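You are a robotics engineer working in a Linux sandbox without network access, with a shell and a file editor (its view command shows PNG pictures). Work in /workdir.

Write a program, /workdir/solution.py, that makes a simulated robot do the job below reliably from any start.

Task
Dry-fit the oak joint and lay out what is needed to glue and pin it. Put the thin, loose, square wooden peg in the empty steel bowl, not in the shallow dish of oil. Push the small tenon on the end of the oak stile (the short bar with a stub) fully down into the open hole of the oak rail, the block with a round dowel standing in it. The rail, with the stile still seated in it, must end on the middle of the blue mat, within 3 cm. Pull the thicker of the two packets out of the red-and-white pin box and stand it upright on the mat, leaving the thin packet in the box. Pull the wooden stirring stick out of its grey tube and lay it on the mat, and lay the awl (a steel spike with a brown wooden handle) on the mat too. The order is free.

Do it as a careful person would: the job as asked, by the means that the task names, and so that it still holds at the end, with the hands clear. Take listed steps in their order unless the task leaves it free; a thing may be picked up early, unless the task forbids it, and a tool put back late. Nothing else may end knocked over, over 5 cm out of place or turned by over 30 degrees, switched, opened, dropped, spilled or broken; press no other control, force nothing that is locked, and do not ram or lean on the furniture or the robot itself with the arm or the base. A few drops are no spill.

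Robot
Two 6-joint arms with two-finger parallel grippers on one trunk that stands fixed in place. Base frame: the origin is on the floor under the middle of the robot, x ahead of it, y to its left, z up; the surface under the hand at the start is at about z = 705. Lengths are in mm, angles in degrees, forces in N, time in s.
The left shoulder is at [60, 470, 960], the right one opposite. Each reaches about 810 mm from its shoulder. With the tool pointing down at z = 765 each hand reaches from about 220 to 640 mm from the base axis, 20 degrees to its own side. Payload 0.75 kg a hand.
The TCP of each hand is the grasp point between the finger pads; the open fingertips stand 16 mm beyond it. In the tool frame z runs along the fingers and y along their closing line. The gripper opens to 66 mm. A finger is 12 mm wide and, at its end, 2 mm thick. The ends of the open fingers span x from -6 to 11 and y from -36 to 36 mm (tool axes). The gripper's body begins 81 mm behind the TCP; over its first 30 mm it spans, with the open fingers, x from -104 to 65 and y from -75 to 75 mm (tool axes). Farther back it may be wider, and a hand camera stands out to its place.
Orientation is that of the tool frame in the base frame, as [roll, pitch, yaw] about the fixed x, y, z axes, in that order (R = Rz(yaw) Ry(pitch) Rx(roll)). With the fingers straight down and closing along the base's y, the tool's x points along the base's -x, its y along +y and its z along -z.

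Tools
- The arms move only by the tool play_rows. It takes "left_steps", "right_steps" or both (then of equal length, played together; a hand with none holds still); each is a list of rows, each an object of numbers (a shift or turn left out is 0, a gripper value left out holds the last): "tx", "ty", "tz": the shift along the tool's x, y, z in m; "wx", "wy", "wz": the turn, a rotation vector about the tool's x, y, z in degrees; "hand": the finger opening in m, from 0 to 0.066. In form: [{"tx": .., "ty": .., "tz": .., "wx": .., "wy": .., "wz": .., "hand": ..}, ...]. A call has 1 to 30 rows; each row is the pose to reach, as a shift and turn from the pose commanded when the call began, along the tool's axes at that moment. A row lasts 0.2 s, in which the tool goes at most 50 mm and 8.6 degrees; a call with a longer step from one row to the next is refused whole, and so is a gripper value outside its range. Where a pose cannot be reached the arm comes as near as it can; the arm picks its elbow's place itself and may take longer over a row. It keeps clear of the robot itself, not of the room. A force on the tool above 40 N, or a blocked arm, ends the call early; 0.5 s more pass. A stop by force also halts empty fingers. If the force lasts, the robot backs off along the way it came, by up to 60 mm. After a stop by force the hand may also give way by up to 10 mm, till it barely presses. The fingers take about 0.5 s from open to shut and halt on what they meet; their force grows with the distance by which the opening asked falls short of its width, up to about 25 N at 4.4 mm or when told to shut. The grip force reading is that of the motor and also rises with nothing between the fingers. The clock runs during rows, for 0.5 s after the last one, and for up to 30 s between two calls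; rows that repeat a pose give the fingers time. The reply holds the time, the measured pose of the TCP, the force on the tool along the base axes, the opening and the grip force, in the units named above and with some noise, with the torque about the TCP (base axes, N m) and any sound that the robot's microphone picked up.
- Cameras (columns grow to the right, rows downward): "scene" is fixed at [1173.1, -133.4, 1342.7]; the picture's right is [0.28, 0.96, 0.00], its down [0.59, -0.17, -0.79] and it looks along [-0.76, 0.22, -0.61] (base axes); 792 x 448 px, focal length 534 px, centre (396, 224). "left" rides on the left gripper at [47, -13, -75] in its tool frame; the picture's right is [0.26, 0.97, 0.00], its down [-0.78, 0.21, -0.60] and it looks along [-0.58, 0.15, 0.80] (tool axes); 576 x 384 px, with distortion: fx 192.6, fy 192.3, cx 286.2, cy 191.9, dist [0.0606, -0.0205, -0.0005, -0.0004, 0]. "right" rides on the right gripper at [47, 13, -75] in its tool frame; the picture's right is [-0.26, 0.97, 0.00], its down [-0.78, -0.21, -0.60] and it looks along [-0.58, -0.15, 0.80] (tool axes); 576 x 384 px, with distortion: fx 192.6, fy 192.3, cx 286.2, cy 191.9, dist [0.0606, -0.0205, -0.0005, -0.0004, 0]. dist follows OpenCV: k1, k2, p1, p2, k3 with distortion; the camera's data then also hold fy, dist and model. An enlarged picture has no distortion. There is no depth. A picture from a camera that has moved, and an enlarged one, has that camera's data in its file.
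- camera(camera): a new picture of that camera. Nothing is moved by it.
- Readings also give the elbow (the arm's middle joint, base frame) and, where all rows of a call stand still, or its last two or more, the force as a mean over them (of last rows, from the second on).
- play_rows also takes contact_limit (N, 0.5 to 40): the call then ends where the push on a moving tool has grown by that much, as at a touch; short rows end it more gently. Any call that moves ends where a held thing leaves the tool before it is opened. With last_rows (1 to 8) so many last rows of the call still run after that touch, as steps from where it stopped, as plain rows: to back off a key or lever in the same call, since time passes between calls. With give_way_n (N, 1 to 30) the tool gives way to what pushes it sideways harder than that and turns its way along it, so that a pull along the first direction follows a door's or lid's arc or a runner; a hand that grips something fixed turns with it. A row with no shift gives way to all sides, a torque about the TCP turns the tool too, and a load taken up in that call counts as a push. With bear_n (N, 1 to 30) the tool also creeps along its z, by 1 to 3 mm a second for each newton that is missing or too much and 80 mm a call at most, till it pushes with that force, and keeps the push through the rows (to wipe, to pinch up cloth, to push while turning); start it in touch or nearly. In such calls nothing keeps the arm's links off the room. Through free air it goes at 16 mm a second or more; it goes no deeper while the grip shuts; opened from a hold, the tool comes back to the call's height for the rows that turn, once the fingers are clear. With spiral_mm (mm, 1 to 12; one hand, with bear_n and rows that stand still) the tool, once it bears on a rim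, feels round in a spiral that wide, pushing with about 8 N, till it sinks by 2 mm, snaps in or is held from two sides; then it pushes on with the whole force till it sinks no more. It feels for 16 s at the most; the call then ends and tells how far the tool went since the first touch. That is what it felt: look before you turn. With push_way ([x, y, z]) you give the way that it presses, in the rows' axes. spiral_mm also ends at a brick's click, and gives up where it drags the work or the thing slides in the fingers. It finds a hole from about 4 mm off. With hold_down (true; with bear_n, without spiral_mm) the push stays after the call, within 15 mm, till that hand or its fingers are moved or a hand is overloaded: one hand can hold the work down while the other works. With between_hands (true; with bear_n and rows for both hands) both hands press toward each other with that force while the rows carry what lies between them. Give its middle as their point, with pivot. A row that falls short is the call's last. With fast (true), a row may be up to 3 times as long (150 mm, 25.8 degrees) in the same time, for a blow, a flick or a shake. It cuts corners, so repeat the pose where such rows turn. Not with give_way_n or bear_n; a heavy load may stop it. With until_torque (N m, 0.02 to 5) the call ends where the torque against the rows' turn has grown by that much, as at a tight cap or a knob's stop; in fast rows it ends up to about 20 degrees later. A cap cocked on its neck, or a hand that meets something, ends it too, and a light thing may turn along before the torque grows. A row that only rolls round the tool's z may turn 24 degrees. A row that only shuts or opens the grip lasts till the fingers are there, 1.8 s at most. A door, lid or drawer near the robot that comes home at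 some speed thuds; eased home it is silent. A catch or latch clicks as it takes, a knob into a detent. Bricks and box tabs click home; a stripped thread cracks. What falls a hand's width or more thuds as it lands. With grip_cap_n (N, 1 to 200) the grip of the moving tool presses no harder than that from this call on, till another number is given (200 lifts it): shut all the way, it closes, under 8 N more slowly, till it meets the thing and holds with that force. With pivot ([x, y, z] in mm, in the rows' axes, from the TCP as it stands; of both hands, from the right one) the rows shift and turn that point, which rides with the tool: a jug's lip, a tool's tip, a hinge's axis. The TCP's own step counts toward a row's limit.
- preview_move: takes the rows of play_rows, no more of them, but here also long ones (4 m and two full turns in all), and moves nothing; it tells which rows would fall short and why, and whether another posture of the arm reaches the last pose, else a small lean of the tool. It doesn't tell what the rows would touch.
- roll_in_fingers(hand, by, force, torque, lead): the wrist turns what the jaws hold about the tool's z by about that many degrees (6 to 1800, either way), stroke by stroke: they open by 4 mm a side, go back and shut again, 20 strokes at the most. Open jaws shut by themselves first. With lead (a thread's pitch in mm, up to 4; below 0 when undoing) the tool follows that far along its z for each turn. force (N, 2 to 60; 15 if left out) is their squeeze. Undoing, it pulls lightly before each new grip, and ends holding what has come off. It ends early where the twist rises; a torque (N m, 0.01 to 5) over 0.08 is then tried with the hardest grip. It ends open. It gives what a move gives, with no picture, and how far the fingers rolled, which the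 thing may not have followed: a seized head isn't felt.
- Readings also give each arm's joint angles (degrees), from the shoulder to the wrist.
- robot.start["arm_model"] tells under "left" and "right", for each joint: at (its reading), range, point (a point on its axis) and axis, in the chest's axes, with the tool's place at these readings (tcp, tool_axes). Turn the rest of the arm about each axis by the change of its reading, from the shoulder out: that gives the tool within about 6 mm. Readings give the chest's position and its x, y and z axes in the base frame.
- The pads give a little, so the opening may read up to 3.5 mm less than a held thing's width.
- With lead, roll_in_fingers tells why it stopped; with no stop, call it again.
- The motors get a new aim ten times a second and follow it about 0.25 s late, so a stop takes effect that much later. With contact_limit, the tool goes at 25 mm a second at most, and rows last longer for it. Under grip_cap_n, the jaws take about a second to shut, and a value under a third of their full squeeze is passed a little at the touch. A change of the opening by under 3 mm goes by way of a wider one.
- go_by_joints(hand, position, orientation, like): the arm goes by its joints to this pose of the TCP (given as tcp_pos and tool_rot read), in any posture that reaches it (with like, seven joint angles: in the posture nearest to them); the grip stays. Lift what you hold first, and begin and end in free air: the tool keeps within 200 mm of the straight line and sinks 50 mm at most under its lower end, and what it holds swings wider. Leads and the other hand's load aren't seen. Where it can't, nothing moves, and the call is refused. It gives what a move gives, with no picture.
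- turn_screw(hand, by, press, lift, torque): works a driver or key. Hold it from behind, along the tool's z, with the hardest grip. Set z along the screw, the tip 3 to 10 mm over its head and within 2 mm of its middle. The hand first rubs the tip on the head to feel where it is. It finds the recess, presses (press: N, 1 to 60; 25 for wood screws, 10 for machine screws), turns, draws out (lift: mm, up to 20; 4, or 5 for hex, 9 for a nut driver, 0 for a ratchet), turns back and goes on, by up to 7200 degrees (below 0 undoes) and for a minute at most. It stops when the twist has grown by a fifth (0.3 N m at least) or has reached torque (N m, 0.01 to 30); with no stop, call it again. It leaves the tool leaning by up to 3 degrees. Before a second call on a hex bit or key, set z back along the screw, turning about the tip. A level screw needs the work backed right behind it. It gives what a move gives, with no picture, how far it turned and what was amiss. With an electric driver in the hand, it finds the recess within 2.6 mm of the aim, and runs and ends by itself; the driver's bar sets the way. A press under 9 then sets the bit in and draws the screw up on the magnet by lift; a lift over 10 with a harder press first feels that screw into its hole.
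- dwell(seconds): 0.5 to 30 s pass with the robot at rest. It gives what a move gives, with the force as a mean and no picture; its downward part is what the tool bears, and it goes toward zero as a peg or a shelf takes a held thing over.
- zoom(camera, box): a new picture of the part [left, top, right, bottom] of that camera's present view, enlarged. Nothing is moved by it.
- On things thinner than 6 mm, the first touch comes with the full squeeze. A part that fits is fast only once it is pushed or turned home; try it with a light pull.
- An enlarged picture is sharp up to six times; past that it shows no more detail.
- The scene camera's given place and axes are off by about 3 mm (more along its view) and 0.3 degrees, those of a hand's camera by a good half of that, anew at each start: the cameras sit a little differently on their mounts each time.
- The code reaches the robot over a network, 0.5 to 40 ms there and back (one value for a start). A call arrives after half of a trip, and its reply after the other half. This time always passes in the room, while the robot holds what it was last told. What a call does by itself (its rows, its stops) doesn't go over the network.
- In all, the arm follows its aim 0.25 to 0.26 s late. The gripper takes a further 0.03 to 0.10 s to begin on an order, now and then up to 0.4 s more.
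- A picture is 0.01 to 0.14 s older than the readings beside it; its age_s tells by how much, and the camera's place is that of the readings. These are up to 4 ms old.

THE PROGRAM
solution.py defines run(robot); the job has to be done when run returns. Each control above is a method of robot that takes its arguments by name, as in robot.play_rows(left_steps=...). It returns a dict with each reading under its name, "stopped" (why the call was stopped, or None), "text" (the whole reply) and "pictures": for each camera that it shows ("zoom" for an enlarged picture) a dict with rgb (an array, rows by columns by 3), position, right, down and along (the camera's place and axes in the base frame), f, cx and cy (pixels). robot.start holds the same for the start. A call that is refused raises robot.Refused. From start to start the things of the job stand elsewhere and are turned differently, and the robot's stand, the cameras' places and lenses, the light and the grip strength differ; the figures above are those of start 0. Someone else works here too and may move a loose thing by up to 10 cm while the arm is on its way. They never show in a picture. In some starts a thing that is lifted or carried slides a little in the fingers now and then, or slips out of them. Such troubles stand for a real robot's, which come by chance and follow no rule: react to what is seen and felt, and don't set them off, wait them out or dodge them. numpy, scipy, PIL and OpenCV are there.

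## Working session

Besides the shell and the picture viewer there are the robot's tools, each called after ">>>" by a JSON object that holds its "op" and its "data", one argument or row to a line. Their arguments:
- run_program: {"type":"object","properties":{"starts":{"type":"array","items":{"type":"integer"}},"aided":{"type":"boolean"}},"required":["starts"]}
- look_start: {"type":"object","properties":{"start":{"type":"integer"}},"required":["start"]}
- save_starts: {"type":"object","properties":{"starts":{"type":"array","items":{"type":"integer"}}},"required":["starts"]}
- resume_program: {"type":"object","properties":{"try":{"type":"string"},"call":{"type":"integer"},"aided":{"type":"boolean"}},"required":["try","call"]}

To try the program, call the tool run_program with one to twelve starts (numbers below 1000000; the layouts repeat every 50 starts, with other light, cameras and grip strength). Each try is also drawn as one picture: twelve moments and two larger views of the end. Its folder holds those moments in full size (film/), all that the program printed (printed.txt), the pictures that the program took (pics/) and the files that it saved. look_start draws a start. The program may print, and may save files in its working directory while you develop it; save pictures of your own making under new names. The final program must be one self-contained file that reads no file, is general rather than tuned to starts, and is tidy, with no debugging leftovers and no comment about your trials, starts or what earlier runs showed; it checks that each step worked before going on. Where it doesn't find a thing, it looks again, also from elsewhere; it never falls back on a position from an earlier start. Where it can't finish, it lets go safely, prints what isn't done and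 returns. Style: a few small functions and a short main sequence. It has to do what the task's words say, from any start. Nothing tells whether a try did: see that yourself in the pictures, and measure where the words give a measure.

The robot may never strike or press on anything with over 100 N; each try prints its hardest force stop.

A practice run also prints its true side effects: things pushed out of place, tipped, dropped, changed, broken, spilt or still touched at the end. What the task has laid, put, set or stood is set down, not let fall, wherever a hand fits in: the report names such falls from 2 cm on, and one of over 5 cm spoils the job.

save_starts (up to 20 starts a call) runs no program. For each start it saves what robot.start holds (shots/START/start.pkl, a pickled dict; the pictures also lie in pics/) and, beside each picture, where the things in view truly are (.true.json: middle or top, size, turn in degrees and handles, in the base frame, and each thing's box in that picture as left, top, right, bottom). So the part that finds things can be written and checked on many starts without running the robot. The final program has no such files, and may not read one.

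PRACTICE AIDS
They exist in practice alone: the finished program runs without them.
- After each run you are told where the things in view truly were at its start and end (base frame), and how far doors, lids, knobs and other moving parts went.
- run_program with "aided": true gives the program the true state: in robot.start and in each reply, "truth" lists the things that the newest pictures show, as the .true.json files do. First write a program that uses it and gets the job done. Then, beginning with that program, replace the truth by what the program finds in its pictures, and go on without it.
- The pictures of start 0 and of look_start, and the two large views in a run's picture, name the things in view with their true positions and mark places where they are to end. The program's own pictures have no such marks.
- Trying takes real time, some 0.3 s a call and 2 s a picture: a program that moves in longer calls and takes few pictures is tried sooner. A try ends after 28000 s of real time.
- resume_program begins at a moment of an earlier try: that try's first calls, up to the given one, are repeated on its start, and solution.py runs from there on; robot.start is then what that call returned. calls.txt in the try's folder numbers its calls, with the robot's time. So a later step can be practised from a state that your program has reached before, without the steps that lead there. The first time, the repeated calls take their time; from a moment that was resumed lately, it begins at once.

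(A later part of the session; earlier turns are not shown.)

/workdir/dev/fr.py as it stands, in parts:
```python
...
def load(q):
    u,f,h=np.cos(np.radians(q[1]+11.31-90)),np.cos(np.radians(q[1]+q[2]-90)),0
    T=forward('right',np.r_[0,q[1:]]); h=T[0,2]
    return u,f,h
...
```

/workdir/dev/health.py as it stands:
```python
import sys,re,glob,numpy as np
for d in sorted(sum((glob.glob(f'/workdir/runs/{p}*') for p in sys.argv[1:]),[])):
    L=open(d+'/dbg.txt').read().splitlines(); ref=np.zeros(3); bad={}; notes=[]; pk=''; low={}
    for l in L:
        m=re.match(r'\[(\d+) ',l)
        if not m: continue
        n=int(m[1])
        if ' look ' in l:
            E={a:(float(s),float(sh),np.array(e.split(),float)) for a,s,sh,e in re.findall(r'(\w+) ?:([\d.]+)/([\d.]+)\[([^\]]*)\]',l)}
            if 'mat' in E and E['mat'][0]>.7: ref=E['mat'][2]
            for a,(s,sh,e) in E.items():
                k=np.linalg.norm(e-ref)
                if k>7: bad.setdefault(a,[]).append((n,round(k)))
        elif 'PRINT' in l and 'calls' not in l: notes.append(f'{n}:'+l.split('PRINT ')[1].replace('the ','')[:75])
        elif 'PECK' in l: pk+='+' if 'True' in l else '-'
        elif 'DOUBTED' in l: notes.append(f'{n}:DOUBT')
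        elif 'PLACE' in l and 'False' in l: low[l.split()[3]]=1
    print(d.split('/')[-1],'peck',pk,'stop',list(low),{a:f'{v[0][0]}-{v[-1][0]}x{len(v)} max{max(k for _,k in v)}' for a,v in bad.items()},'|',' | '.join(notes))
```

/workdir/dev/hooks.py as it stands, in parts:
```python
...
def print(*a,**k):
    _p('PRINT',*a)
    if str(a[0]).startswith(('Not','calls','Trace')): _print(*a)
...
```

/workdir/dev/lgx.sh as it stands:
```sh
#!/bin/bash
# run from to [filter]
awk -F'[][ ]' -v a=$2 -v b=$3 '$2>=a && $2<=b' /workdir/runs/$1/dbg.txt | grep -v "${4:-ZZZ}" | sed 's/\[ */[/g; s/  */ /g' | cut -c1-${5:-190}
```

>>> {"op": "run_program", "data": {
  "starts": [167,84,86,87,88,89,101,102],
  "aided": true
}}

```text
start 167: the program ran to its end; ended at 585 s after 329 calls; force stops 0; side effects: none; picture: runs/026_start167/film.png
truly, at the start (base frame, mm): square oak peg middle [309.0, -34.0, 750.0], turned -86.0 degrees; steel parts dish middle [301.0, 145.0, 728.0], turned 3.0 degrees; tenoned oak stile middle [272.0, -180.0, 720.0], turned -90.0 degrees; rail mortise top [320.0, -45.0, 717.0], turned -90.0 degrees; dowelled oak rail middle [320.0, -5.0, 725.0], turned -90.0 degrees; top side of the mat top [530.0, -110.0, 709.0], turned -90.0 degrees; thick pin packet middle [528.0, 164.0, 752.0], turned -90.0 degrees; stirring stick middle [385.0, 290.0, 808.0], turned -90.0 degrees; marking awl middle [642.0, 231.0, 725.0], turned -2.0 degrees; stick holder middle [370.0, 290.0, 760.0], turned -90.0 degrees; thin pin packet middle [560.0, 125.0, 763.0], turned -90.0 degrees; tight dowel middle [320.0, 35.0, 761.0], slid to 0.0 (shut 0.0, open 20.0); panel pin box middle [540.0, 150.0, 742.0], turned -90.0 degrees; non-slip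 mat middle [530.0, -110.0, 707.0], turned -90.0 degrees; sander switch middle [800.0, 155.0, 786.0], turned to -12.0 degrees (shut -12.0, open 12.0)
truly, at the end (base frame, mm): square oak peg middle [303.0, 142.0, 719.0], turned -151.0 degrees; steel parts dish middle [302.0, 143.0, 728.0], turned 3.0 degrees; tenoned oak stile middle [512.0, -142.0, 781.0], turned 61.0 degrees; rail mortise top [512.0, -143.0, 721.0], turned -120.0 degrees; dowelled oak rail middle [532.0, -108.0, 729.0], turned -120.0 degrees; top side of the mat top [530.0, -110.0, 709.0], turned -90.0 degrees; thick pin packet middle [470.0, -10.0, 752.0], turned 180.0 degrees; stirring stick middle [532.0, -242.0, 712.0], turned -90.0 degrees; marking awl middle [593.0, -145.0, 729.0], turned -14.0 degrees; stick holder middle [371.0, 290.0, 760.0], turned -90.0 degrees
truly, parts that move: tight dowel slides from 0 (shut) to 20 (open) mm: 0 at the start, 0 to 0 on the way, 0 at the end; sander switch turns from -12 (shut) to 12 (open) degrees: -12 at the start, -12 to -12 on the way, -12 at the end; abrasives drawer slides from 0 (shut) to 380 (open) mm: 0 at the start, 0 to 0 on the way, 0 at the end
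calls 329 sim 584.4 cpu 279

start 84: the program ran to its end; ended at 722 s after 389 calls; force stops 0; side effects: none; picture: runs/026_start84/film.png
truly, at the start (base frame, mm): square oak peg middle [378.0, -137.0, 750.0], turned -86.0 degrees; steel parts dish middle [350.0, 116.0, 728.0], turned 80.0 degrees; tenoned oak stile middle [322.0, -230.0, 720.0], turned -90.0 degrees; rail mortise top [389.0, -148.0, 717.0], turned -90.0 degrees; dowelled oak rail middle [389.0, -108.0, 725.0], turned -90.0 degrees; top side of the mat top [580.0, -160.0, 709.0], turned -90.0 degrees; thick pin packet middle [578.0, 114.0, 752.0], turned -90.0 degrees; stirring stick middle [435.0, 240.0, 808.0], turned -90.0 degrees; marking awl middle [647.0, 326.0, 725.0], turned -101.0 degrees; stick holder middle [420.0, 240.0, 760.0], turned -90.0 degrees; tight dowel middle [389.0, -68.0, 761.0], slid to 0.0 (shut 0.0, open 20.0); thin pin packet middle [610.0, 75.0, 763.0], turned -90.0 degrees; panel pin box middle [590.0, 100.0, 742.0], turned -90.0 degrees; non-slip mat middle [580.0, -160.0, 707.0], turned -90.0 degrees
truly, at the end (base frame, mm): square oak peg middle [349.0, 116.0, 717.0], turned -31.0 degrees; steel parts dish middle [350.0, 116.0, 728.0], turned 80.0 degrees; tenoned oak stile middle [555.0, -188.0, 781.0], turned 135.0 degrees; rail mortise top [553.0, -188.0, 721.0], turned -135.0 degrees; dowelled oak rail middle [581.0, -160.0, 729.0], turned -135.0 degrees; top side of the mat top [580.0, -160.0, 709.0], turned -90.0 degrees; thick pin packet middle [541.0, -52.0, 752.0], turned -120.0 degrees; stirring stick middle [583.0, -295.0, 712.0], turned -90.0 degrees; marking awl middle [603.0, -249.0, 720.0], turned -87.0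 degrees; stick holder middle [420.0, 240.0, 760.0], turned -90.0 degrees
truly, parts that move: tight dowel slides from 0 (shut) to 20 (open) mm: 0 at the start, 0 to 0 on the way, 0 at the end; abrasives drawer slides from 0 (shut) to 380 (open) mm: 0 at the start, 0 to 0 on the way, 0 at the end; tapes drawer slides from 0 (shut) to 380 (open) mm: 0 at the start, 0 to 0 on the way, 0 at the end; sander switch turns from -12 (shut) to 12 (open) degrees: -12 at the start, -12 to -12 on the way, -12 at the end; moisture meter key slides from 0 (shut) to 2 (open) mm: -0 at the start, -0 to -0 on the way, -0 at the end
calls 389 sim 721.7 cpu 349

start 86: the program ran to its end; ended at 1714 s after 571 calls; force stops 0; side effects: stir stick is still touched; stir stick was dropped, not set down; stirring stick was let fall 20 cm into its place; picture: runs/026_start86/film.png
truly, at the start (base frame, mm): square oak peg middle [287.0, -105.0, 750.0], turned -86.0 degrees; steel parts dish middle [316.0, 123.0, 728.0], turned -91.0 degrees; tenoned oak stile middle [322.0, -230.0, 720.0], turned -90.0 degrees; rail mortise top [298.0, -116.0, 717.0], turned -90.0 degrees; dowelled oak rail middle [298.0, -76.0, 725.0], turned -90.0 degrees; top side of the mat top [580.0, -160.0, 709.0], turned -90.0 degrees; thick pin packet middle [578.0, 114.0, 752.0], turned -90.0 degrees; stirring stick middle [435.0, 240.0, 808.0], turned -90.0 degrees; marking awl middle [677.0, 304.0, 725.0], turned 14.0 degrees; stick holder middle [420.0, 240.0, 760.0], turned -90.0 degrees; tight dowel middle [298.0, -36.0, 761.0], slid to 0.0 (shut 0.0, open 20.0); thin pin packet middle [610.0, 75.0, 763.0], turned -90.0 degrees; panel pin box middle [590.0, 100.0, 742.0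], turned -90.0 degrees; non-slip mat middle [580.0, -160.0, 707.0], turned -90.0 degrees
truly, at the end (base frame, mm): square oak peg middle [317.0, 122.0, 717.0], turned 146.0 degrees; steel parts dish middle [316.0, 123.0, 728.0], turned -91.0 degrees; tenoned oak stile middle [542.0, -170.0, 781.0], turned -179.0 degrees; rail mortise top [540.0, -170.0, 721.0], turned 180.0 degrees; dowelled oak rail middle [580.0, -170.0, 729.0], turned 180.0 degrees; top side of the mat top [580.0, -163.0, 709.0], turned -90.0 degrees; thick pin packet middle [540.0, -63.0, 752.0], turned -135.0 degrees; stirring stick middle [204.0, 267.0, 791.0], turned -90.0 degrees; marking awl middle [561.0, -288.0, 729.0], turned -92.0 degrees; stick holder middle [424.0, 237.0, 760.0], turned -88.0 degrees
truly, parts that move: tight dowel slides from 0 (shut) to 20 (open) mm: 0 at the start, 0 to 0 on the way, 0 at the end; abrasives drawer slides from 0 (shut) to 380 (open) mm: 0 at the start, 0 to 0 on the way, 0 at the end; marking drawer slides from 0 (shut) to 380 (open) mm: 0 at the start, 0 to 0 on the way, 0 at the end; tapes drawer slides from 0 (shut) to 380 (open) mm: 0 at the start, 0 to 0 on the way, 0 at the end; sander switch turns from -12 (shut) to 12 (open) degrees: -12 at the start, -12 to -12 on the way, -12 at the end; moisture meter key slides from 0 (shut) to 2 (open) mm: -0 at the start, -0 to -0 on the way, -0 at the end
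Not done: the stick is not in its place the stick isn't to be seen
calls 571 sim 1713.7 cpu 1217

start 87: the program ran to its end; ended at 546 s after 321 calls; force stops 0; side effects: none; picture: runs/026_start87/film.png
truly, at the start (base frame, mm): square oak peg middle [314.0, -181.0, 750.0], turned -86.0 degrees; steel parts dish middle [362.0, 69.0, 728.0], turned 53.0 degrees; tenoned oak stile middle [323.0, -280.0, 720.0], turned -90.0 degrees; rail mortise top [325.0, -192.0, 717.0], turned -90.0 degrees; dowelled oak rail middle [325.0, -152.0, 725.0], turned -90.0 degrees; top side of the mat top [580.0, -210.0, 709.0], turned -90.0 degrees; thick pin packet middle [578.0, 64.0, 752.0], turned -90.0 degrees; stirring stick middle [435.0, 190.0, 808.0], turned -90.0 degrees; marking awl middle [545.0, 255.0, 725.0], turned -107.0 degrees; tight dowel middle [325.0, -112.0, 761.0], slid to 0.0 (shut 0.0, open 20.0); non-slip mat middle [580.0, -210.0, 707.0], turned -90.0 degrees; stick holder middle [420.0, 190.0, 760.0], turned -90.0 degrees; thin pin packet middle [610.0, 25.0, 763.0], turned -90.0 degrees; panel pin box middle [590.0, 50.0, 742.0], turned -90.0 degrees; glue brush middle [670.0, -510.0, 713.0], turned 8.0 degrees
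truly, at the end (base frame, mm): square oak peg middle [362.0, 67.0, 717.0], turned -30.0 degrees; steel parts dish middle [361.0, 68.0, 728.0], turned 53.0 degrees; tenoned oak stile middle [545.0, -208.0, 781.0], turned 180.0 degrees; dowelled oak rail middle [584.0, -207.0, 729.0], turned -180.0 degrees; thick pin packet middle [542.0, -102.0, 752.0], turned -120.0 degrees; stirring stick middle [582.0, -345.0, 712.0], turned -90.0 degrees; marking awl middle [563.0, -280.0, 729.0], turned 76.0 degrees; stick holder middle [420.0, 190.0, 760.0], turned -90.0 degrees
truly, parts that move: tight dowel slides from 0 (shut) to 20 (open) mm: 0 at the start, 0 to 0 on the way, 0 at the end; abrasives drawer slides from 0 (shut) to 380 (open) mm: 0 at the start, 0 to 0 on the way, 0 at the end; tapes drawer slides from 0 (shut) to 380 (open) mm: 0 at the start, 0 to 0 on the way, 0 at the end; sander switch turns from -12 (shut) to 12 (open) degrees: -12 at the start, -12 to -12 on the way, -12 at the end
calls 321 sim 546.2 cpu 263

start 88: the program ran to its end; ended at 610 s after 338 calls; force stops 0; side effects: none; picture: runs/026_start88/film.png
truly, at the start (base frame, mm): square oak peg middle [265.0, -23.0, 750.0], turned -86.0 degrees; steel parts dish middle [428.0, 93.0, 728.0], turned 85.0 degrees; tenoned oak stile middle [322.0, -230.0, 720.0], turned -90.0 degrees; rail mortise top [276.0, -34.0, 717.0], turned -90.0 degrees; dowelled oak rail middle [276.0, 6.0, 725.0], turned -90.0 degrees; top side of the mat top [580.0, -160.0, 709.0], turned -90.0 degrees; thick pin packet middle [578.0, 114.0, 752.0], turned -90.0 degrees; stirring stick middle [435.0, 240.0, 808.0], turned -90.0 degrees; marking awl middle [598.0, 301.0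, 725.0], turned -79.0 degrees; tight dowel middle [276.0, 46.0, 761.0], slid to 0.0 (shut 0.0, open 20.0); stick holder middle [420.0, 240.0, 760.0], turned -90.0 degrees; non-slip mat middle [580.0, -160.0, 707.0], turned -90.0 degrees; thin pin packet middle [610.0, 75.0, 763.0], turned -90.0 degrees; panel pin box middle [590.0, 100.0, 742.0], turned -90.0 degrees
truly, at the end (base frame, mm): square oak peg middle [431.0, 92.0, 717.0], turned -155.0 degrees; steel parts dish middle [429.0, 91.0, 728.0], turned 86.0 degrees; tenoned oak stile middle [564.0, -193.0, 781.0], turned 60.0 degrees; dowelled oak rail middle [583.0, -159.0, 729.0], turned -120.0 degrees; top side of the mat top [580.0, -160.0, 709.0], turned -90.0 degrees; thick pin packet middle [529.0, -60.0, 752.0], turned -150.0 degrees; stirring stick middle [582.0, -295.0, 712.0], turned -90.0 degrees; marking awl middle [650.0, -206.0, 721.0], turned 176.0 degrees; stick holder middle [420.0, 240.0, 760.0], turned -90.0 degrees
truly, parts that move: tight dowel slides from 0 (shut) to 20 (open) mm: 0 at the start, 0 to 0 on the way, 0 at the end; abrasives drawer slides from 0 (shut) to 380 (open) mm: 0 at the start, 0 to 0 on the way, 0 at the end; marking drawer slides from 0 (shut) to 380 (open) mm: 0 at the start, 0 to 0 on the way, 0 at the end; sander switch turns from -12 (shut) to 12 (open) degrees: -12 at the start, -12 to -12 on the way, -12 at the end; tapes drawer slides from 0 (shut) to 380 (open) mm: 0 at the start, 0 to 0 on the way, 0 at the end; moisture meter key slides from 0 (shut) to 2 (open) mm: -0 at the start, -0 to -0 on the way, -0 at the end
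calls 338 sim 610.1 cpu 292

start 89: the program ran to its end; ended at 596 s after 347 calls; force stops 0; side effects: none; picture: runs/026_start89/film.png
truly, at the start (base frame, mm): square oak peg middle [260.0, -122.0, 750.0], turned -86.0 degrees; steel parts dish middle [261.0, 103.0, 728.0], turned 72.0 degrees; tenoned oak stile middle [273.0, -230.0, 720.0], turned -90.0 degrees; rail mortise top [271.0, -133.0, 717.0], turned -90.0 degrees; dowelled oak rail middle [271.0, -93.0, 725.0], turned -90.0 degrees; top side of the mat top [530.0, -160.0, 709.0], turned -90.0 degrees; thick pin packet middle [528.0, 114.0, 752.0], turned -90.0 degrees; stirring stick middle [385.0, 240.0, 808.0], turned -90.0 degrees; marking awl middle [559.0, 350.0, 725.0], turned 94.0 degrees; stick holder middle [370.0, 240.0, 760.0], turned -90.0 degrees; tight dowel middle [271.0, -53.0, 761.0], slid to 0.0 (shut 0.0, open 20.0); thin pin packet middle [560.0, 75.0, 763.0], turned -90.0 degrees; panel pin box middle [540.0, 100.0, 742.0], turned -90.0 degrees; non-slip mat middle [530.0, -160.0, 707.0], turned -90.0 degrees
truly, at the end (base frame, mm): square oak peg middle [263.0, 104.0, 717.0], turned -152.0 degrees; steel parts dish middle [261.0, 103.0, 728.0], turned 72.0 degrees; tenoned oak stile middle [510.0, -194.0, 781.0], turned 60.0 degrees; rail mortise top [510.0, -195.0, 721.0], turned -120.0 degrees; dowelled oak rail middle [530.0, -160.0, 729.0], turned -120.0 degrees; top side of the mat top [531.0, -160.0, 709.0], turned -90.0 degrees; thick pin packet middle [481.0, -60.0, 752.0], turned -165.0 degrees; stirring stick middle [533.0, -293.0, 712.0], turned -90.0 degrees; marking awl middle [599.0, -206.0, 729.0], turned 1.0 degrees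; stick holder middle [370.0, 240.0, 760.0], turned -90.0 degrees
truly, parts that move: tight dowel slides from 0 (shut) to 20 (open) mm: 0 at the start, 0 to 0 on the way, 0 at the end; abrasives drawer slides from 0 (shut) to 380 (open) mm: 0 at the start, 0 to 0 on the way, 0 at the end; sander switch turns from -12 (shut) to 12 (open) degrees: -12 at the start, -12 to -12 on the way, -12 at the end; moisture meter key slides from 0 (shut) to 2 (open) mm: -0 at the start, -0 to -0 on the way, -0 at the end
calls 347 sim 596.3 cpu 290

start 101: the program ran to its end; ended at 789 s after 426 calls; force stops 0; side effects: pin packet tipped; picture: runs/026_start101/film.png
truly, at the start (base frame, mm): square oak peg middle [403.0, -111.0, 750.0], turned -86.0 degrees; steel parts dish middle [312.0, 121.0, 728.0], turned 106.0 degrees; tenoned oak stile middle [322.0, -230.0, 720.0], turned -90.0 degrees; rail mortise top [414.0, -122.0, 717.0], turned -90.0 degrees; dowelled oak rail middle [414.0, -82.0, 725.0], turned -90.0 degrees; top side of the mat top [580.0, -160.0, 709.0], turned -90.0 degrees; thick pin packet middle [578.0, 114.0, 752.0], turned -90.0 degrees; stirring stick middle [435.0, 240.0, 808.0], turned -90.0 degrees; marking awl middle [692.0, 267.0, 725.0], turned -145.0 degrees; stick holder middle [420.0, 240.0, 760.0], turned -90.0 degrees; tight dowel middle [414.0, -42.0, 761.0], slid to 0.0 (shut 0.0, open 20.0); thin pin packet middle [610.0, 75.0, 763.0], turned -90.0 degrees; panel pin box middle [590.0, 100.0, 742.0], turned -90.0 degrees; non-slip mat middle [580.0, -160.0, 707.0], turned -90.0 degrees
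truly, at the end (base frame, mm): square oak peg middle [313.0, 120.0, 717.0], turned -28.0 degrees; steel parts dish middle [312.0, 121.0, 728.0], turned 106.0 degrees; tenoned oak stile middle [544.0, -169.0, 781.0], turned 105.0 degrees; rail mortise top [543.0, -170.0, 721.0], turned -165.0 degrees; dowelled oak rail middle [582.0, -159.0, 729.0], turned -165.0 degrees; top side of the mat top [581.0, -160.0, 709.0], turned -90.0 degrees; thick pin packet middle [547.0, -268.0, 754.0], turned -75.0 degrees; stirring stick middle [581.0, -36.0, 712.0], turned 75.0 degrees; marking awl middle [548.0, -80.0, 729.0], turned -105.0 degrees; stick holder middle [421.0, 239.0, 760.0], turned -90.0 degrees
truly, parts that move: tight dowel slides from 0 (shut) to 20 (open) mm: 0 at the start, 0 to 0 on the way, 0 at the end; abrasives drawer slides from 0 (shut) to 380 (open) mm: 0 at the start, 0 to 0 on the way, 0 at the end; marking drawer slides from 0 (shut) to 380 (open) mm: 0 at the start, 0 to 0 on the way, 0 at the end; tapes drawer slides from 0 (shut) to 380 (open) mm: 0 at the start, 0 to 0 on the way, 0 at the end; sander switch turns from -12 (shut) to 12 (open) degrees: -12 at the start, -12 to -12 on the way, -12 at the end; moisture meter key slides from 0 (shut) to 2 (open) mm: -0 at the start, -0 to -0 on the way, -0 at the end
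calls 426 sim 789.0 cpu 369

start 102: the program ran to its end; ended at 538 s after 309 calls; force stops 0; side effects: none; picture: runs/026_start102/film.png
truly, at the start (base frame, mm): square oak peg middle [315.0, -55.0, 750.0], turned -86.0 degrees; steel parts dish middle [458.0, 92.0, 728.0], turned 105.0 degrees; tenoned oak stile middle [373.0, -230.0, 720.0], turned -90.0 degrees; rail mortise top [326.0, -66.0, 717.0], turned -90.0 degrees; dowelled oak rail middle [326.0, -26.0, 725.0], turned -90.0 degrees; top side of the mat top [630.0, -160.0, 709.0], turned -90.0 degrees; thick pin packet middle [628.0, 114.0, 752.0], turned -90.0 degrees; stirring stick middle [485.0, 240.0, 808.0], turned -90.0 degrees; marking awl middle [704.0, 358.0, 725.0], turned 70.0 degrees; tight dowel middle [326.0, 14.0, 761.0], slid to 0.0 (shut 0.0, open 20.0); stick holder middle [470.0, 240.0, 760.0], turned -90.0 degrees; non-slip mat middle [630.0, -160.0, 707.0], turned -90.0 degrees; thin pin packet middle [660.0, 75.0, 763.0], turned -90.0 degrees; panel pin box middle [640.0, 100.0, 742.0], turned -90.0 degrees
truly, at the end (base frame, mm): square oak peg middle [458.0, 90.0, 717.0], turned -135.0 degrees; steel parts dish middle [459.0, 90.0, 728.0], turned 106.0 degrees; tenoned oak stile middle [592.0, -159.0, 781.0], turned 90.0 degrees; rail mortise top [591.0, -160.0, 721.0], turned 180.0 degrees; dowelled oak rail middle [631.0, -161.0, 729.0], turned 180.0 degrees; top side of the mat top [630.0, -162.0, 709.0], turned -90.0 degrees; thick pin packet middle [591.0, -53.0, 752.0], turned -120.0 degrees; stirring stick middle [630.0, -297.0, 712.0], turned -90.0 degrees; marking awl middle [613.0, -252.0, 729.0], turned -90.0 degrees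; stick holder middle [470.0, 240.0, 760.0], turned -90.0 degrees
truly, parts that move: tight dowel slides from 0 (shut) to 20 (open) mm: 0 at the start, 0 to 0 on the way, 0 at the end; abrasives drawer slides from 0 (shut) to 380 (open) mm: 0 at the start, 0 to 0 on the way, 0 at the end; marking drawer slides from 0 (shut) to 380 (open) mm: 0 at the start, 0 to 0 on the way, 0 at the end; tapes drawer slides from 0 (shut) to 380 (open) mm: 0 at the start, 0 to 0 on the way, 0 at the end; sander switch turns from -12 (shut) to 12 (open) degrees: -12 at the start, -12 to -12 on the way, -12 at the end; moisture meter key slides from 0 (shut) to 2 (open) mm: -0 at the start, -0 to -0 on the way, -0 at the end
calls 309 sim 538.0 cpu 249
```

```bash
cd /workdir/dev; python3 health.py 026; grep -E "GRIP|PLACE|PRINT|PECK" ../runs/026_start86/dbg.txt | cut -c1-220; echo; grep -E "GRIP|PLACE|PRINT|PECK" ../runs/026_start101/dbg.txt | cut -c1-220
```

```text
026_start101 peck -+ stop ['packet'] {'packe': '213-255x15 max139'} | 61:right arm was stopped: stopped in row 6 (right hand): held thing left tool; | 202:left arm was stopped: stopped in row 9 (left hand): held thing left tool; c | 213:packet has moved  | 246:fingers missed packet  | 266:fingers missed packet 
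026_start102 peck + stop ['stick', 'awl'] {'stile': '83-86x5 max54'} | 86:stile has moved 
026_start167 peck + stop ['stile', 'stick', 'awl'] {} | 
026_start84 peck --+ stop ['stick', 'awl'] {'rail': '56-61x5 max73', 'awl': '357-389x14 max13'} | 56:rail has moved  | 61:rail has moved  | 197:left arm was stopped: stopped in row 11 (left hand): held thing left tool;  | 344:awl has slipped out of fingers 
026_start86 peck -+ stop ['stick', 'awl'] {'rail': '71-110x15 max11', 'stile': '107-107x2 max10', 'stick': '262-534x32 max98'} | 207:stick has slipped out of fingers  | 238:stick isn't to be seen  | 262:stick has moved  | 270:stick isn't to be seen  | 373:stick isn't to be seen  | 384:stick isn't to be seen  | 425:stick has moved  | 430:stick isn't to be seen  | 471:stick isn't to be seen  | 482:stick isn't to be seen  | 523:stick isn't to be seen  | 534:stick isn't to be seen  | 571:Not done: stick is not in its place stick isn't to be seen
026_start87 peck -+ stop ['stick', 'awl'] {'stile': '100-100x2 max21'} | 
026_start88 peck + stop ['stick', 'awl'] {'awl': '247-338x37 max63'} | 247:awl isn't to be seen 
026_start89 peck -+ stop ['stile', 'stick', 'awl'] {} | 
[18 56s] GRIP peg right w 10 grace 0 [ 286.4 -106.7  768. ] lean 23 toward -176 x 4 q [  50.2   43.2   86.1   15.    69.4 -142.3] site [-3.1  0.  17.9] 0.2s
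[36 92s] PLACE peg True 1 [313.9 120.6 719. ] 60 hand [311.7 117.2 734.9] lean 22 toward 60 x -120 0.0s
[52 123s] GRIP rail right w 60 grace 0 [295.2 -75.1 734.6] lean 15 toward 91 x -90 q [ 55.5  38.4 102.1  16.2  30.5 -49.5] site [3.3 0.  9.3] 0.5s
[67 144s] PLACE rail True 1 [ 577.9 -162.8  729. ] 0 hand [ 581.3 -162.8  737.3] lean 15 toward -0 x -180 0.1s
[83 170s] GRIP stile right w 40 grace 0 [ 307.3 -232.5  728.9] lean 23 toward -0 x 180 q [ 53.9  29.  131.  -73.9  21.4 122.8] site [-11.4   0.    8.9] 0.0s
[103 197s] PLACE stile True 1 [ 537.3 -162.4  781.6] 149 hand [ 537.4 -175.   790.6] lean 67 toward 90 x 89 0.0s
[121 235s] PECK False
[142 262s] PECK True
[150 272s] GRIP packet left w 44 grace 0 [548.4 111.8 802.6] lean 45 toward 0 x 179 q [ 46.1  46.8  80.2 -63.1  35.5  88.7] site [-27.1   0.   50.8] 1.1s
[170 308s] PLACE packet True 1 [537.6 -63.4 752. ] -45 hand [518.2 -44.5 802.2] lean 45 toward -45 x 135 0.1s
[185 331s] GRIP stick left w 16 grace 0 [426.2 231.6 852.5] lean 36 toward 31 x 22 q [ 48.3  24.1 106.9 -48.2  52.7 -80.4] site [-42.1  -0.  -17.8] 1.3s
[205 363s] PLACE stick False 1 [ 320. -150.  708.] -90 hand [ 319.6 -111.5  724.7] lean 45 toward -90 x 89 0.7s
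[207 373s] PRINT the stick has slipped out of the fingers 
[238 472s] PRINT the stick isn't to be seen 
[258 549s] GRIP stick left w 16 grace 0 [234.9 276.  722.3] lean 30 toward 151 x 151 q [ 42.8  37.2 117.    6.7  55.9   4. ] site [-67.8   0.   14.2] 0.7s
[262 561s] PRINT the stick has moved 
[263 568s] GRIP stick left w 16 grace 0 [240.5 268.1 722.9] lean 22 toward 179 x 179 q [ 38.5  32.6 124.   18.   43.9  17. ] site [-85.5   0.   14.9] 0.6s
[270 578s] PRINT the stick isn't to be seen 
[301 712s] GRIP awl left w 37 grace 0 [678.8 268.8 734.9] lean 29 toward -27 x 98 q [ 16.8  61.9  56.4   7.8  33.7 -71.3] site [-35.6   5.1  12.3] 3.3s
[316 760s] PLACE awl False 1 [320.  -60.  720.1] 90 hand [318.4 -94.  734.1] lean 20 toward -69 x 88 1.5s
[332 788s] GRIP awl right w 37 grace 0 [319.  -92.7 727.4] lean 8 toward 25 x -90 q [ 57.4  40.7  97.5 -10.3  37.  -26.2] site [-31.7   0.7   5.2] 0.8s
[346 811s] PLACE awl True 1 [ 558.  -288.4  724.1] -0 hand [ 527.4 -288.9  730.4] lean 8 toward 61 x 178 0.3s
[369 847s] GRIP stick left w 16 grace 0 [248.8 268.9 723.2] lean 15 toward 151 x 151 q [ 44.1  30.7 125.    4.6  39.4   6.6] site [-83.2   0.   15.2] 2.2s
[373 862s] PRINT the stick isn't to be seen 
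[380 878s] GRIP stick left w 16 grace 0 [247.6 269.7 723.3] lean 15 toward 151 x 151 q [ 44.1  30.6 125.4   4.6  39.2   6.6] site [-83.2   0.   15.2] 2.1s
[384 891s] PRINT the stick isn't to be seen 
[421 1068s] GRIP stick left w 16 grace 0 [250.7 268.4 722.9] lean 22 toward 151 x 151 q [ 42.8  34.5 119.    5.5  49.2   5.1] site [-85.5   0.   14.9] 2.3s
[425 1082s] PRINT the stick has moved 
[426 1093s] GRIP stick left w 16 grace 0 [243.7 267.4 722.9] lean 22 toward 175 x 175 q [ 38.9  33.  123.   16.   45.   15.7] site [-85.5   0.   14.9] 2.3s
[430 1098s] PRINT the stick isn't to be seen 
[467 1266s] GRIP stick left w 16 grace 0 [234.5 277.6 722.9] lean 22 toward 151 x 151 q [ 43.6  32.9 123.2   6.2  46.6   5.1] site [-65.5   0.   14.9] 2.2s
[471 1284s] PRINT the stick isn't to be seen 
[478 1300s] GRIP stick left w 16 grace 0 [248.7 269.8 723.3] lean 15 toward 151 x 151 q [ 43.9  30.6 125.4   4.6  39.3   6.6] site [-83.2   0.   15.2] 2.3s
[482 1314s] PRINT the stick isn't to be seen 
[519 1480s] GRIP stick left w 16 grace 0 [250.8 269.  722.9] lean 22 toward 151 x 151 q [ 42.8  34.4 119.2   5.5  49.1   5.1] site [-85.5   0.   14.9] 2.3s
[523 1494s] PRINT the stick isn't to be seen 
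[530 1510s] GRIP stick left w 16 grace 0 [248.8 270.1 723.3] lean 15 toward 151 x 151 q [ 43.9  30.6 125.5   4.6  39.2   6.6] site [-83.2   0.   15.2] 2.4s
[534 1524s] PRINT the stick isn't to be seen 
[571 1714s] PRINT Not done: the stick is not in its place the stick isn't to be seen
[571 1714s] PRINT calls 571 sim 1713.7 cpu 1217

[18 54s] GRIP peg right w 10 grace 0 [ 400.2 -108.5  768. ] lean 22 toward 4 x -176 q [ 53.3  37.3  97.8 -31.9  34.4  75.8] site [ 3.1 -0.  17.9] 0.2s
[32 82s] PLACE peg True 1 [312.4 122.9 719. ] -120 hand [311.4 121.1 735.9] lean 22 toward 60 x -120 0.0s
[47 108s] GRIP rail right w 60 grace 0 [414.5 -76.3 734.6] lean 15 toward 90 x -90 q [ 44.   47.9  82.2  15.6  41.4 -55.3] site [3.3 0.  9.3] 0.6s
[61 132s] PRINT the right arm was stopped: stopped in row 6 (right hand): the held thing left the tool; the commanded pose is now the measured one 
[68 138s] GRIP rail right w 60 grace 0 [415.7 -75.4 734.3] lean 15 toward 90 x -90 q [ 43.9  48.2  81.5  15.6  41.9 -55.2] site [3.3 0.  9.3] 0.2s
[84 169s] PLACE rail True 1 [ 581.3 -157.6  729. ] 15 hand [ 585.7 -156.3  736.4] lean 15 toward 16 x -165 0.1s
[100 194s] GRIP stile right w 40 grace 0 [ 311.3 -228.1  728.7] lean 22 toward -0 x -180 q [ 54.1  28.8 131.4 -72.6  19.7 125. ] site [-11.4   0.    8.9] 0.1s
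[114 216s] PLACE stile True 1 [ 543.2 -167.6  781.7] 145 hand [ 536.1 -169.8  792.9] lean 68 toward 16 x 15 0.0s
[150 263s] PECK False
[172 286s] PECK True
[180 296s] GRIP packet left w 44 grace 0 [551.7 116.1 802.7] lean 45 toward 1 x -180 q [ 46.1  46.1  81.3 -62.6  33.2  96.2] site [-27.1   0.   50.8] 1.0s
[200 333s] PLACE packet True 1 [541.3 -49.7 752. ] -30 hand [517.7 -36.3 801.4] lean 45 toward -31 x 150 0.2s
[202 339s] PRINT the left arm was stopped: stopped in row 9 (left hand): the held thing left the tool; the commanded pose is now the measured one 
[208 344s] GRIP packet left w 44 grace 0 [553.3 108.8 794. ] lean 60 toward 0 x -0 q [ 49.1  50.7  84.3 -94.3  39.6 -52.3] site [-54.6   0.   42.1] 0.6s
[213 358s] PRINT the packet has moved 
[229 401s] GRIP packet left w 44 grace 0 [553.4 108.8 794.1] lean 60 toward 0 x -0 q [ 49.   50.6  84.4 -94.1  39.5 -52.7] site [-54.6   0.   42.1] 0.7s
[246 447s] PRINT the fingers missed the packet 
[247 449s] GRIP packet left w 44 grace 0 [558.1 113.1 801. ] lean 60 toward -1 x 178 q [ 47.9  49.3  85.7 -96.1  37.7 127.5] site [-50.6   0.   49. ] 0.6s
[266 488s] PRINT the fingers missed the packet 
[282 528s] GRIP stick left w 16 grace 0 [435.3 242.5 887.1] lean 43 toward 1 x 1 q [ 44.6  11.3 123.4 -69.4  30.  -74.5] site [-78.5  -0.  -11.2] 0.5s
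[297 570s] PLACE stick True 3 [581.  -31.3 720. ] -15 hand [504.2 -11.3 728.3] lean 38 toward -14 x 165 0.8s
[313 598s] GRIP awl left w 37 grace 0 [664.1 310.8 734.5] lean 41 toward -56 x 124 q [  5.8  59.3  67.1  55.   36.3 -87.9] site [-50.1   0.   10.8] 2.0s
[330 625s] PLACE awl True 1 [551.2 -76.1 724.1] -15 hand [503.3 -60.9 737.5] lean 45 toward -29 x -180 0.4s
[353 663s] GRIP packet left w 44 grace 0 [477.  139.2 779.8] lean 8 toward 0 x -178 q [40.7 44.7 76.3 -5.9 51.8 47.6] site [ 3.2  0.  31.3] 1.5s
[369 694s] PLACE packet False 1 [350.   0. 748.] 0 hand [353.6  -0.1 776.2] lean 6 toward 10 x -180 1.0s
[384 720s] GRIP packet right w 44 grace 0 [351.6   2.7 779.5] lean 8 toward 1 x -179 q [60.7 50.9 64.3 -8.4 62.  65.6] site [ 3.2  0.  31.3] 0.7s
[403 753s] PLACE packet True 1 [ 552.1 -265.1  752. ] 15 hand [ 556.3 -263.9  781. ] lean 7 toward 20 x -164 0.2s
[426 789s] PRINT calls 426 sim 789.0 cpu 369
```

View /workdir/runs/026_start86/film.png

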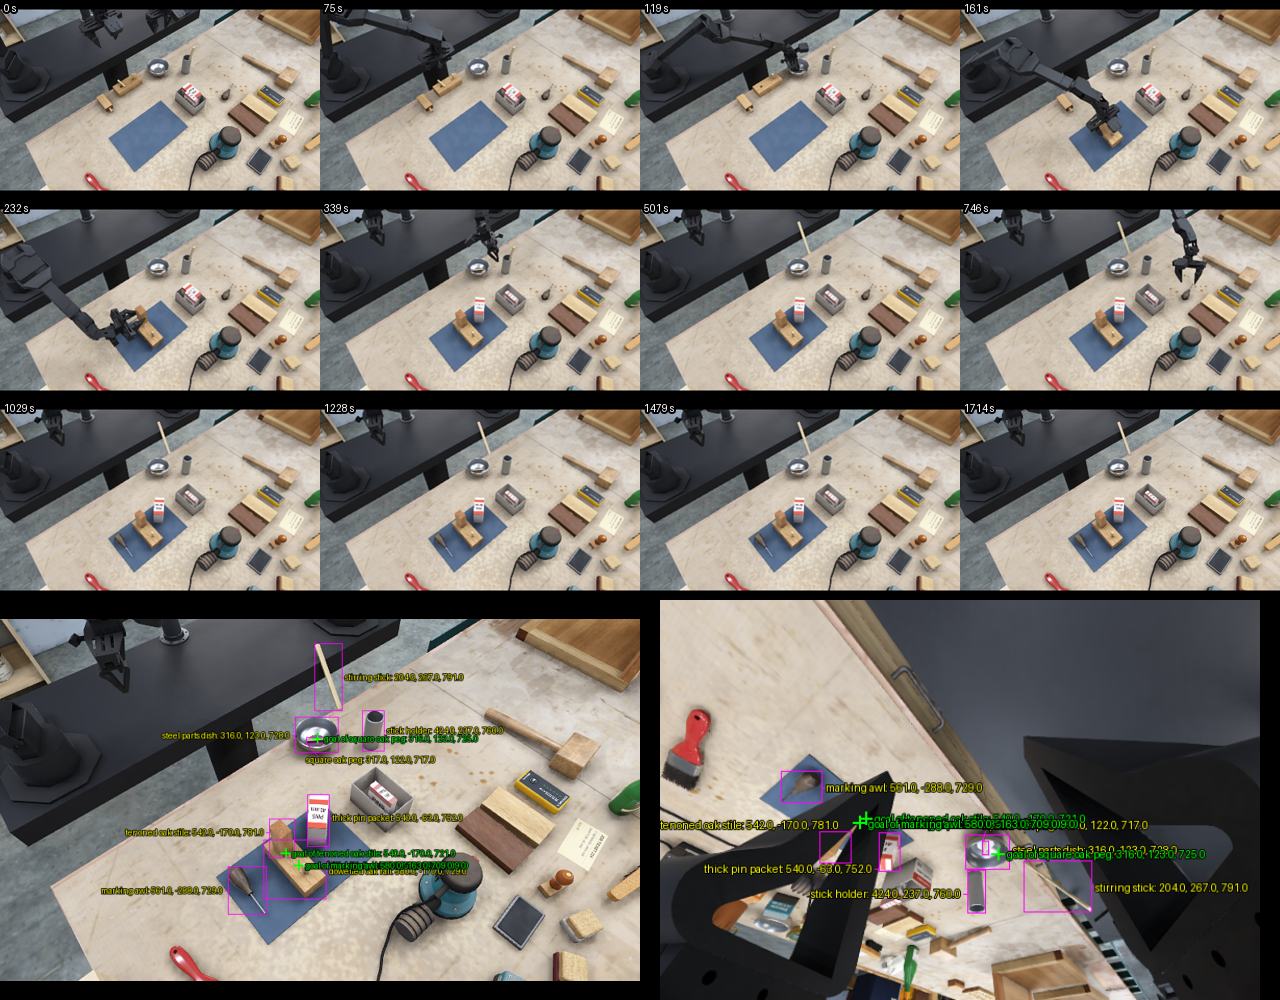

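```bash
cd /workdir/dev; ./lgx.sh 026_start86 184 208 "ALIGN" 230 | cut -c1-230 | tail -42; sed -n 196,209p ../runs/026_start86/calls.txt | cut -c1-200; echo; ./lgx.sh 026_start101 198 214 "ALIGN" 230 | cut -c1-230 | tail -24; python3 - <<'E'
import pickle
L=pickle.load(open('/workdir/runs/026_start86/log.pkl','rb'))
for n,k,kw,r in L[194:208]:
    if 'left_finger_gap' in r: print(n,k,r['left_finger_gap'],r['left_gripper_force'],r['left_tcp_pos'],r['left_contact_force'],r['text'][-160:].replace('\n',' ') if 'sound' in r['text'] or 'heard' in r['text'] else '')
    for t in r.get('truth') or []:
        if 'stirring' in str(t.get('name')): print('     ',n,{a:b for a,b in t.items() if a in('middle','turn')})
E
```

```text
[185 331s] look 184 scene f1992 1.9s mat:0.93/0.26[-2.3 -2.2 -0.3] rail:0.80/0.26[-2.7 -2.3 0.2] stile:0.61/0.87[-2.6 -2.3 0.8] box:0.72/0.57[-1.8 -1.7 0.2] thin :0.71/0.49[-2. -1.6 -0.3] packe:0.82/1.00[-2.2 -2. 0.1]
[185 331s] look 185 left f395 1.9s mat:0.95/0.53[-2.3 -2.2 -0.3] rail:0.76/0.49[-2.7 -2.3 0.2] stile:0.64/0.29[-2.6 -2.3 0.8] packe:0.89/0.87[-2.2 -2. 0.1]
[185 331s] GRIP stick left w 16 grace 0 [426.2 231.6 852.5] lean 36 toward 31 x 22 q [48.3 24.1 106.9 -48.2 52.7 -80.4] site [-42.1 -0. -17.8] 1.3s
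[187 341s] travel left miss [-0.6 -0.8 3.2] [0.4 0.1 0.4] at [398.2 214.2 900.5] lead [0.1 -2.1 0.1 -0.3 0.2 -0.2] F [10.5, -11.3, -4.1] 
[190 341s] look 188 left f193 2.8s bowl:0.87/0.62[-1.9 -1.8 -0.4] box:0.77/0.82[-1.8 -1.7 0.1] thin :0.62/0.97[-2.1 -1.8 -0.3] packe:0.87/0.26[-2.1 -1.9 0.1] tube:0.81/0.91[-1.8 -1.8 0.3] stick:0.48/1.00[-0.8 -1.1 0.2] awl:0.42/0.
[190 341s] look 189 scene f2014 2.8s bowl:0.73/0.71[-1.9 -1.8 -0.4] tube:0.85/0.91[-1.8 -1.8 0.3] stick:0.60/0.51[-0.8 -1.1 0.2] peg:0.61/1.00[-1.8 -1.7 0.3]
[190 341s] look 190 left f395 2.8s box:0.82/0.44[-1.8 -1.7 0.1] thin :0.60/0.17[-2.1 -1.8 -0.3] tube:0.82/0.92[-1.8 -1.8 0.3] stick:0.53/1.00[-0.8 -1.1 0.2] awl:0.45/0.21[-2.3 -0.7 -0.9]
[190 341s] best stick 0.52 [434.3 239. 808.5] 177 0.6s [-0.7 -1. 0.5]
[190 341s] track stick 0.54/2.51 [434.2 238.9 808.2] [-0.8 -1.1 0.2] 1.1s
[191 347s] slide left miss [-2.3 0.9 -0.4] [-0.2 0.1 -0.3] at [409.5 224. 874.9] lead [-0.3 0.1 -0.1 -0.4 -0.5 0.3] F [0.1, -2.9, 6.2] 
[193 347s] look 192 scene f2014 2.1s bowl:0.71/0.71[-1.8 -1.8 -0.4] tube:0.84/0.85[-1.9 -1.9 0.3] stick:0.64/0.51[-0.7 -1.2 0.2] peg:0.61/1.00[-1.8 -1.8 0.2]
[193 347s] look 193 left f278 2.1s bowl:0.87/0.39[-1.8 -1.8 -0.4] box:0.79/0.75[-1.8 -1.7 0.1] thin :0.74/0.45[-2.1 -1.9 -0.3] tube:0.86/0.83[-1.9 -1.9 0.3] stick:0.52/1.00[-0.7 -1.2 0.2]
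[193 347s] best stick 0.60 [434.7 238.6 808.1] 179 0.4s [-0.3 -1.4 0.1]
[193 347s] track stick 0.58/1.51 [434.3 238.8 808.2] [-0.7 -1.2 0.2] 0.8s
[197 354s] settle left miss [0.5 -0.2 -0.5] [-0.1 0.2 0.2] at [412.2 222.8 874.7] lead [-0.1 -0.5 -0.4 -0.3 0.3 0.2] F [4.7, -6.6, 0.6] 
[198 356s] slide left miss [-2.7 1.6 -1.1] [-0.1 0.3 -0.2] at [423.2 233. 851.5] lead [-0.2 0.1 -0.4 -0.6 -0.2 0.3] F [-1.6, -0.8, 5.6] 
[201 358s] settle left miss [-0.7 1.6 0.2] [-0.2 -0.2 0. ] at [425.2 232.9 852.8] lead [0.2 0. -0.1 -0.1 -0.1 0. ] F [0.8, -1.1, 3.7] 
[202 360s] fingers 0 -> 15.6
[203 363s] slide left miss [0.5 0. 1.6] [0.5 0.3 0.2] at [449.2 232.9 985.3] lead [0. -2.1 -0.8 -0.3 0.4 0.2] F [-0.3, -0.9, -9.1] 
[205 363s] look 204 scene f1686 1.9s bowl:0.77/0.22[-1.8 -1.8 -0.4] tube:0.85/0.65[-1.9 -1.8 0.3] stick:0.79/0.98[0.2 -1.3 1.4]
[205 363s] look 205 left f182 1.9s mat:0.82/0.18[-2.2 -2.1 -0.3] rail:0.66/0.36[-2.7 -2.3 0.2] stile:0.54/0.17[-2.5 -2.2 0.8] box:0.73/0.40[-1.8 -1.8 0.1] thin :0.69/0.77[-2.1 -2.1 -0.3] stick:0.76/0.39[0.2 -1.3 1.4] awl:0.00/0.18
[205 363s] PLACE stick False 1 [320. -150. 708.] -90 hand [319.6 -111.5 724.7] lean 45 toward -90 x 89 0.7s
[207 373s] travel left miss [-2.5 0.3 -2.4] [-0.1 -0.6 -0.2] at [317.1 -111.2 777.3] lead [-0.1 -0.6 0.2 0.8 -0.3 -0.7] F [-0.6, 1.1, 5.4] 
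[207 373s] PRINT the stick has slipped out of the fingers 
[208 374s] slide left miss [-0.2 -0.9 3.2] [0.4 0.3 -0.3] at [316.8 -84. 808.9] lead [-0.3 -2.7 -0. 0.3 0.6 -0.1] F [7.6, -15.1, -9.4] 
196 353.7 s play_rows
197 354.4 s play_rows
198 356.1 s play_rows
199 356.8 s play_rows
200 357.6 s play_rows
201 358.4 s play_rows
202 359.8 s play_rows
203 363.1 s play_rows
204 363.1 s zoom
205 363.1 s zoom
206 371.3 s play_rows
207 372.6 s play_rows
208 374.1 s play_rows
209 378.7 s play_rows

[198 333s] slide left miss [-1.3 -0.4 -4.6] [0. -0.6 -0.3] at [549.4 115.1 897.2] lead [0. -3.4 -0.8 -0.5 0.2 0.4] F [1.9, -0.8, -12.8] 
[200 333s] look 199 scene f2402 2.0s box:0.65/0.41[0.3 3. 0.6] thin :0.82/0.43[0.5 3.2 0. ] packe:0.76/0.78[0.3 3.1 -0. ] awl:0.79/1.00[-0.2 3.2 -0.8]
[200 333s] look 200 left f357 2.0s thin :0.72/0.23[0.5 3.2 0. ] packe:0.83/0.71[0.3 3.1 -0. ] awl:0.88/0.80[-0.2 3.2 -0.8]
[200 333s] PLACE packet True 1 [541.3 -49.7 752. ] -30 hand [517.7 -36.3 801.4] lean 45 toward -31 x 150 0.2s
[202 339s] PRINT the left arm was stopped: stopped in row 9 (left hand): the held thing left the tool; the commanded pose is now the measured one 
[203 343s] travel left miss [1.6 3.1 0.7] [0. 0.1 -0.1] at [151.6 253.1 1040.7] lead [0.8 -0.8 -0. 0.1 -0.1 0.6] F [5.8, -11.5, 2.6] 
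[208 344s] look 205 scene f837 3.2s mat:0.98/0.81[1.6 2.4 -0.2] stile:0.56/0.86[0.6 3.1 0.6] bowl:0.78/0.82[0.1 0.8 -0.6] box:0.77/1.00 thin :0.82/0.56 tube:0.65/0.29[-0.3 2.1 -0. ] rail:0.88/0.86[1.3 2.6 0.3]
[208 344s] look 206 scene f1061 3.2s bowl:0.80/1.00[0.1 0.8 -0.6] box:0.81/0.95 thin :0.78/0.57 tube:0.75/0.90[-0.3 2.1 -0. ] stick:0.76/0.51[-0.9 2.5 -0.2] awl:0.89/1.00[-0.2 3.2 -0.8] peg:0.65/1.00[0.5 1.5 0.6]
[208 344s] look 207 scene f778 3.2s mat:0.97/1.00[1.6 2.4 -0.2] stile:0.60/0.85[0.6 3.1 0.6] box:0.78/0.82 thin :0.87/0.55 awl:0.00/0.31[-0.2 3.2 -0.8] rail:0.88/0.86[1.3 2.6 0.3]
[208 344s] look 208 scene f949 3.2s mat:0.95/0.37[1.6 2.4 -0.2] stile:0.58/0.81[0.6 3.1 0.6] bowl:0.77/1.00[0.1 0.8 -0.6] box:0.78/1.00 thin :0.83/0.56 tube:0.78/0.89[-0.3 2.1 -0. ] stick:0.77/0.49[-0.9 2.5 -0.2] awl:0.89/1.00[-0.
[208 344s] best packet 0.62 [607.5 108.2 752.1] 0 0.9s [138.5 -19.8 2.1]
[208 344s] GRIP packet left w 44 grace 0 [553.3 108.8 794. ] lean 60 toward 0 x -0 q [49.1 50.7 84.3 -94.3 39.6 -52.3] site [-54.6 0. 42.1] 0.6s
[210 358s] travel left miss [0. 1.3 1.1] [-0. 0.1 0.6] at [505.7 109.9 822.5] lead [-0.1 0.1 -0.5 -0.1 -0.2 -0.4] F [1.5, -3.0, 3.9] 
[213 358s] look 211 left f193 3.8s mat:0.78/0.23[1.7 2.4 -0.2] box:0.67/0.72[0.5 3.2 0.6] thin :0.66/0.58[0.7 3.1 0. ] awl:0.86/1.00[0.1 3. -0.8] rail:0.61/0.49[1.2 2.6 0.3] packe:0.11/0.71[139.4 -18.8 2.1]
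[213 358s] look 212 scene f2610 3.8s box:0.74/0.86[0.5 3.2 0.6] thin :0.85/0.49[0.7 3.1 0. ] awl:0.78/0.70[0.1 3. -0.8] packe:0.54/0.44[139.4 -18.8 2.1]
[213 358s] look 213 left f380 3.8s box:0.71/0.61[0.5 3.2 0.6] thin :0.80/0.59[0.7 3.1 0. ] awl:0.82/0.50[0.1 3. -0.8] packe:0.23/0.74[139.4 -18.8 2.1]
[213 358s] best packet 0.46 [584.2 119.5 752.1] -3 0.5s [115.2 -8.5 2.1]
[213 358s] track packet 0.56/1.84 [583.8 119.7 752.1] [114.8 -8.3 2.1] 1.1s
[213 358s] PRINT the packet has moved 
[214 366s] slide left miss [-0.1 0.4 2.3] [0.4 0.1 0.2] at [472.3 109.8 845.1] lead [0.3 -2.4 -0.2 0.3 0.6 0. ] F [9.3, -11.5, -10.3] 
195 play_rows 31.5 0.0 [417.7, 221.8, 875.7] [-4.4, 5.3, 3.4] 
      195 {}
196 play_rows 31.5 0.1 [416.6, 221.6, 875.8] [-7.7, 10.3, 1.0] 
      196 {}
197 play_rows 31.5 0.1 [417.4, 222.7, 875.5] [4.7, -6.6, 0.6] 
      197 {}
198 play_rows 31.5 0.0 [428.4, 232.7, 852.1] [-1.6, -0.8, 5.6] 
      198 {}
199 play_rows 31.5 0.1 [432.7, 231.7, 851.5] [-8.6, 9.1, 2.7] 
      199 {}
200 play_rows 31.5 0.1 [431.6, 230.5, 856.1] [5.8, -4.8, -8.0] 
      200 {}
201 play_rows 31.5 0.2 [430.4, 232.6, 853.5] [0.8, -1.1, 3.7] 
      201 {}
202 play_rows 15.6 32.8 [429.7, 232.8, 851.6] [-5.3, 7.7, 3.3] 
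      202 {}
203 play_rows 15.5 32.7 [453.6, 234.1, 986.4] [-0.3, -0.9, -9.1] 
      203 {}
      204 {}
      205 {}
206 play_rows 4.7 33.1 [317.6, -110.3, 876.5] [-6.2, 13.0, 2.8] 
      206 {}
207 play_rows 4.7 32.7 [314.5, -111.7, 773.0] [-0.6, 1.1, 5.4] 
      207 {}
208 play_rows 4.7 33.3 [314.3, -84.7, 804.8] [7.6, -15.1, -9.4] 
      208 {}
```

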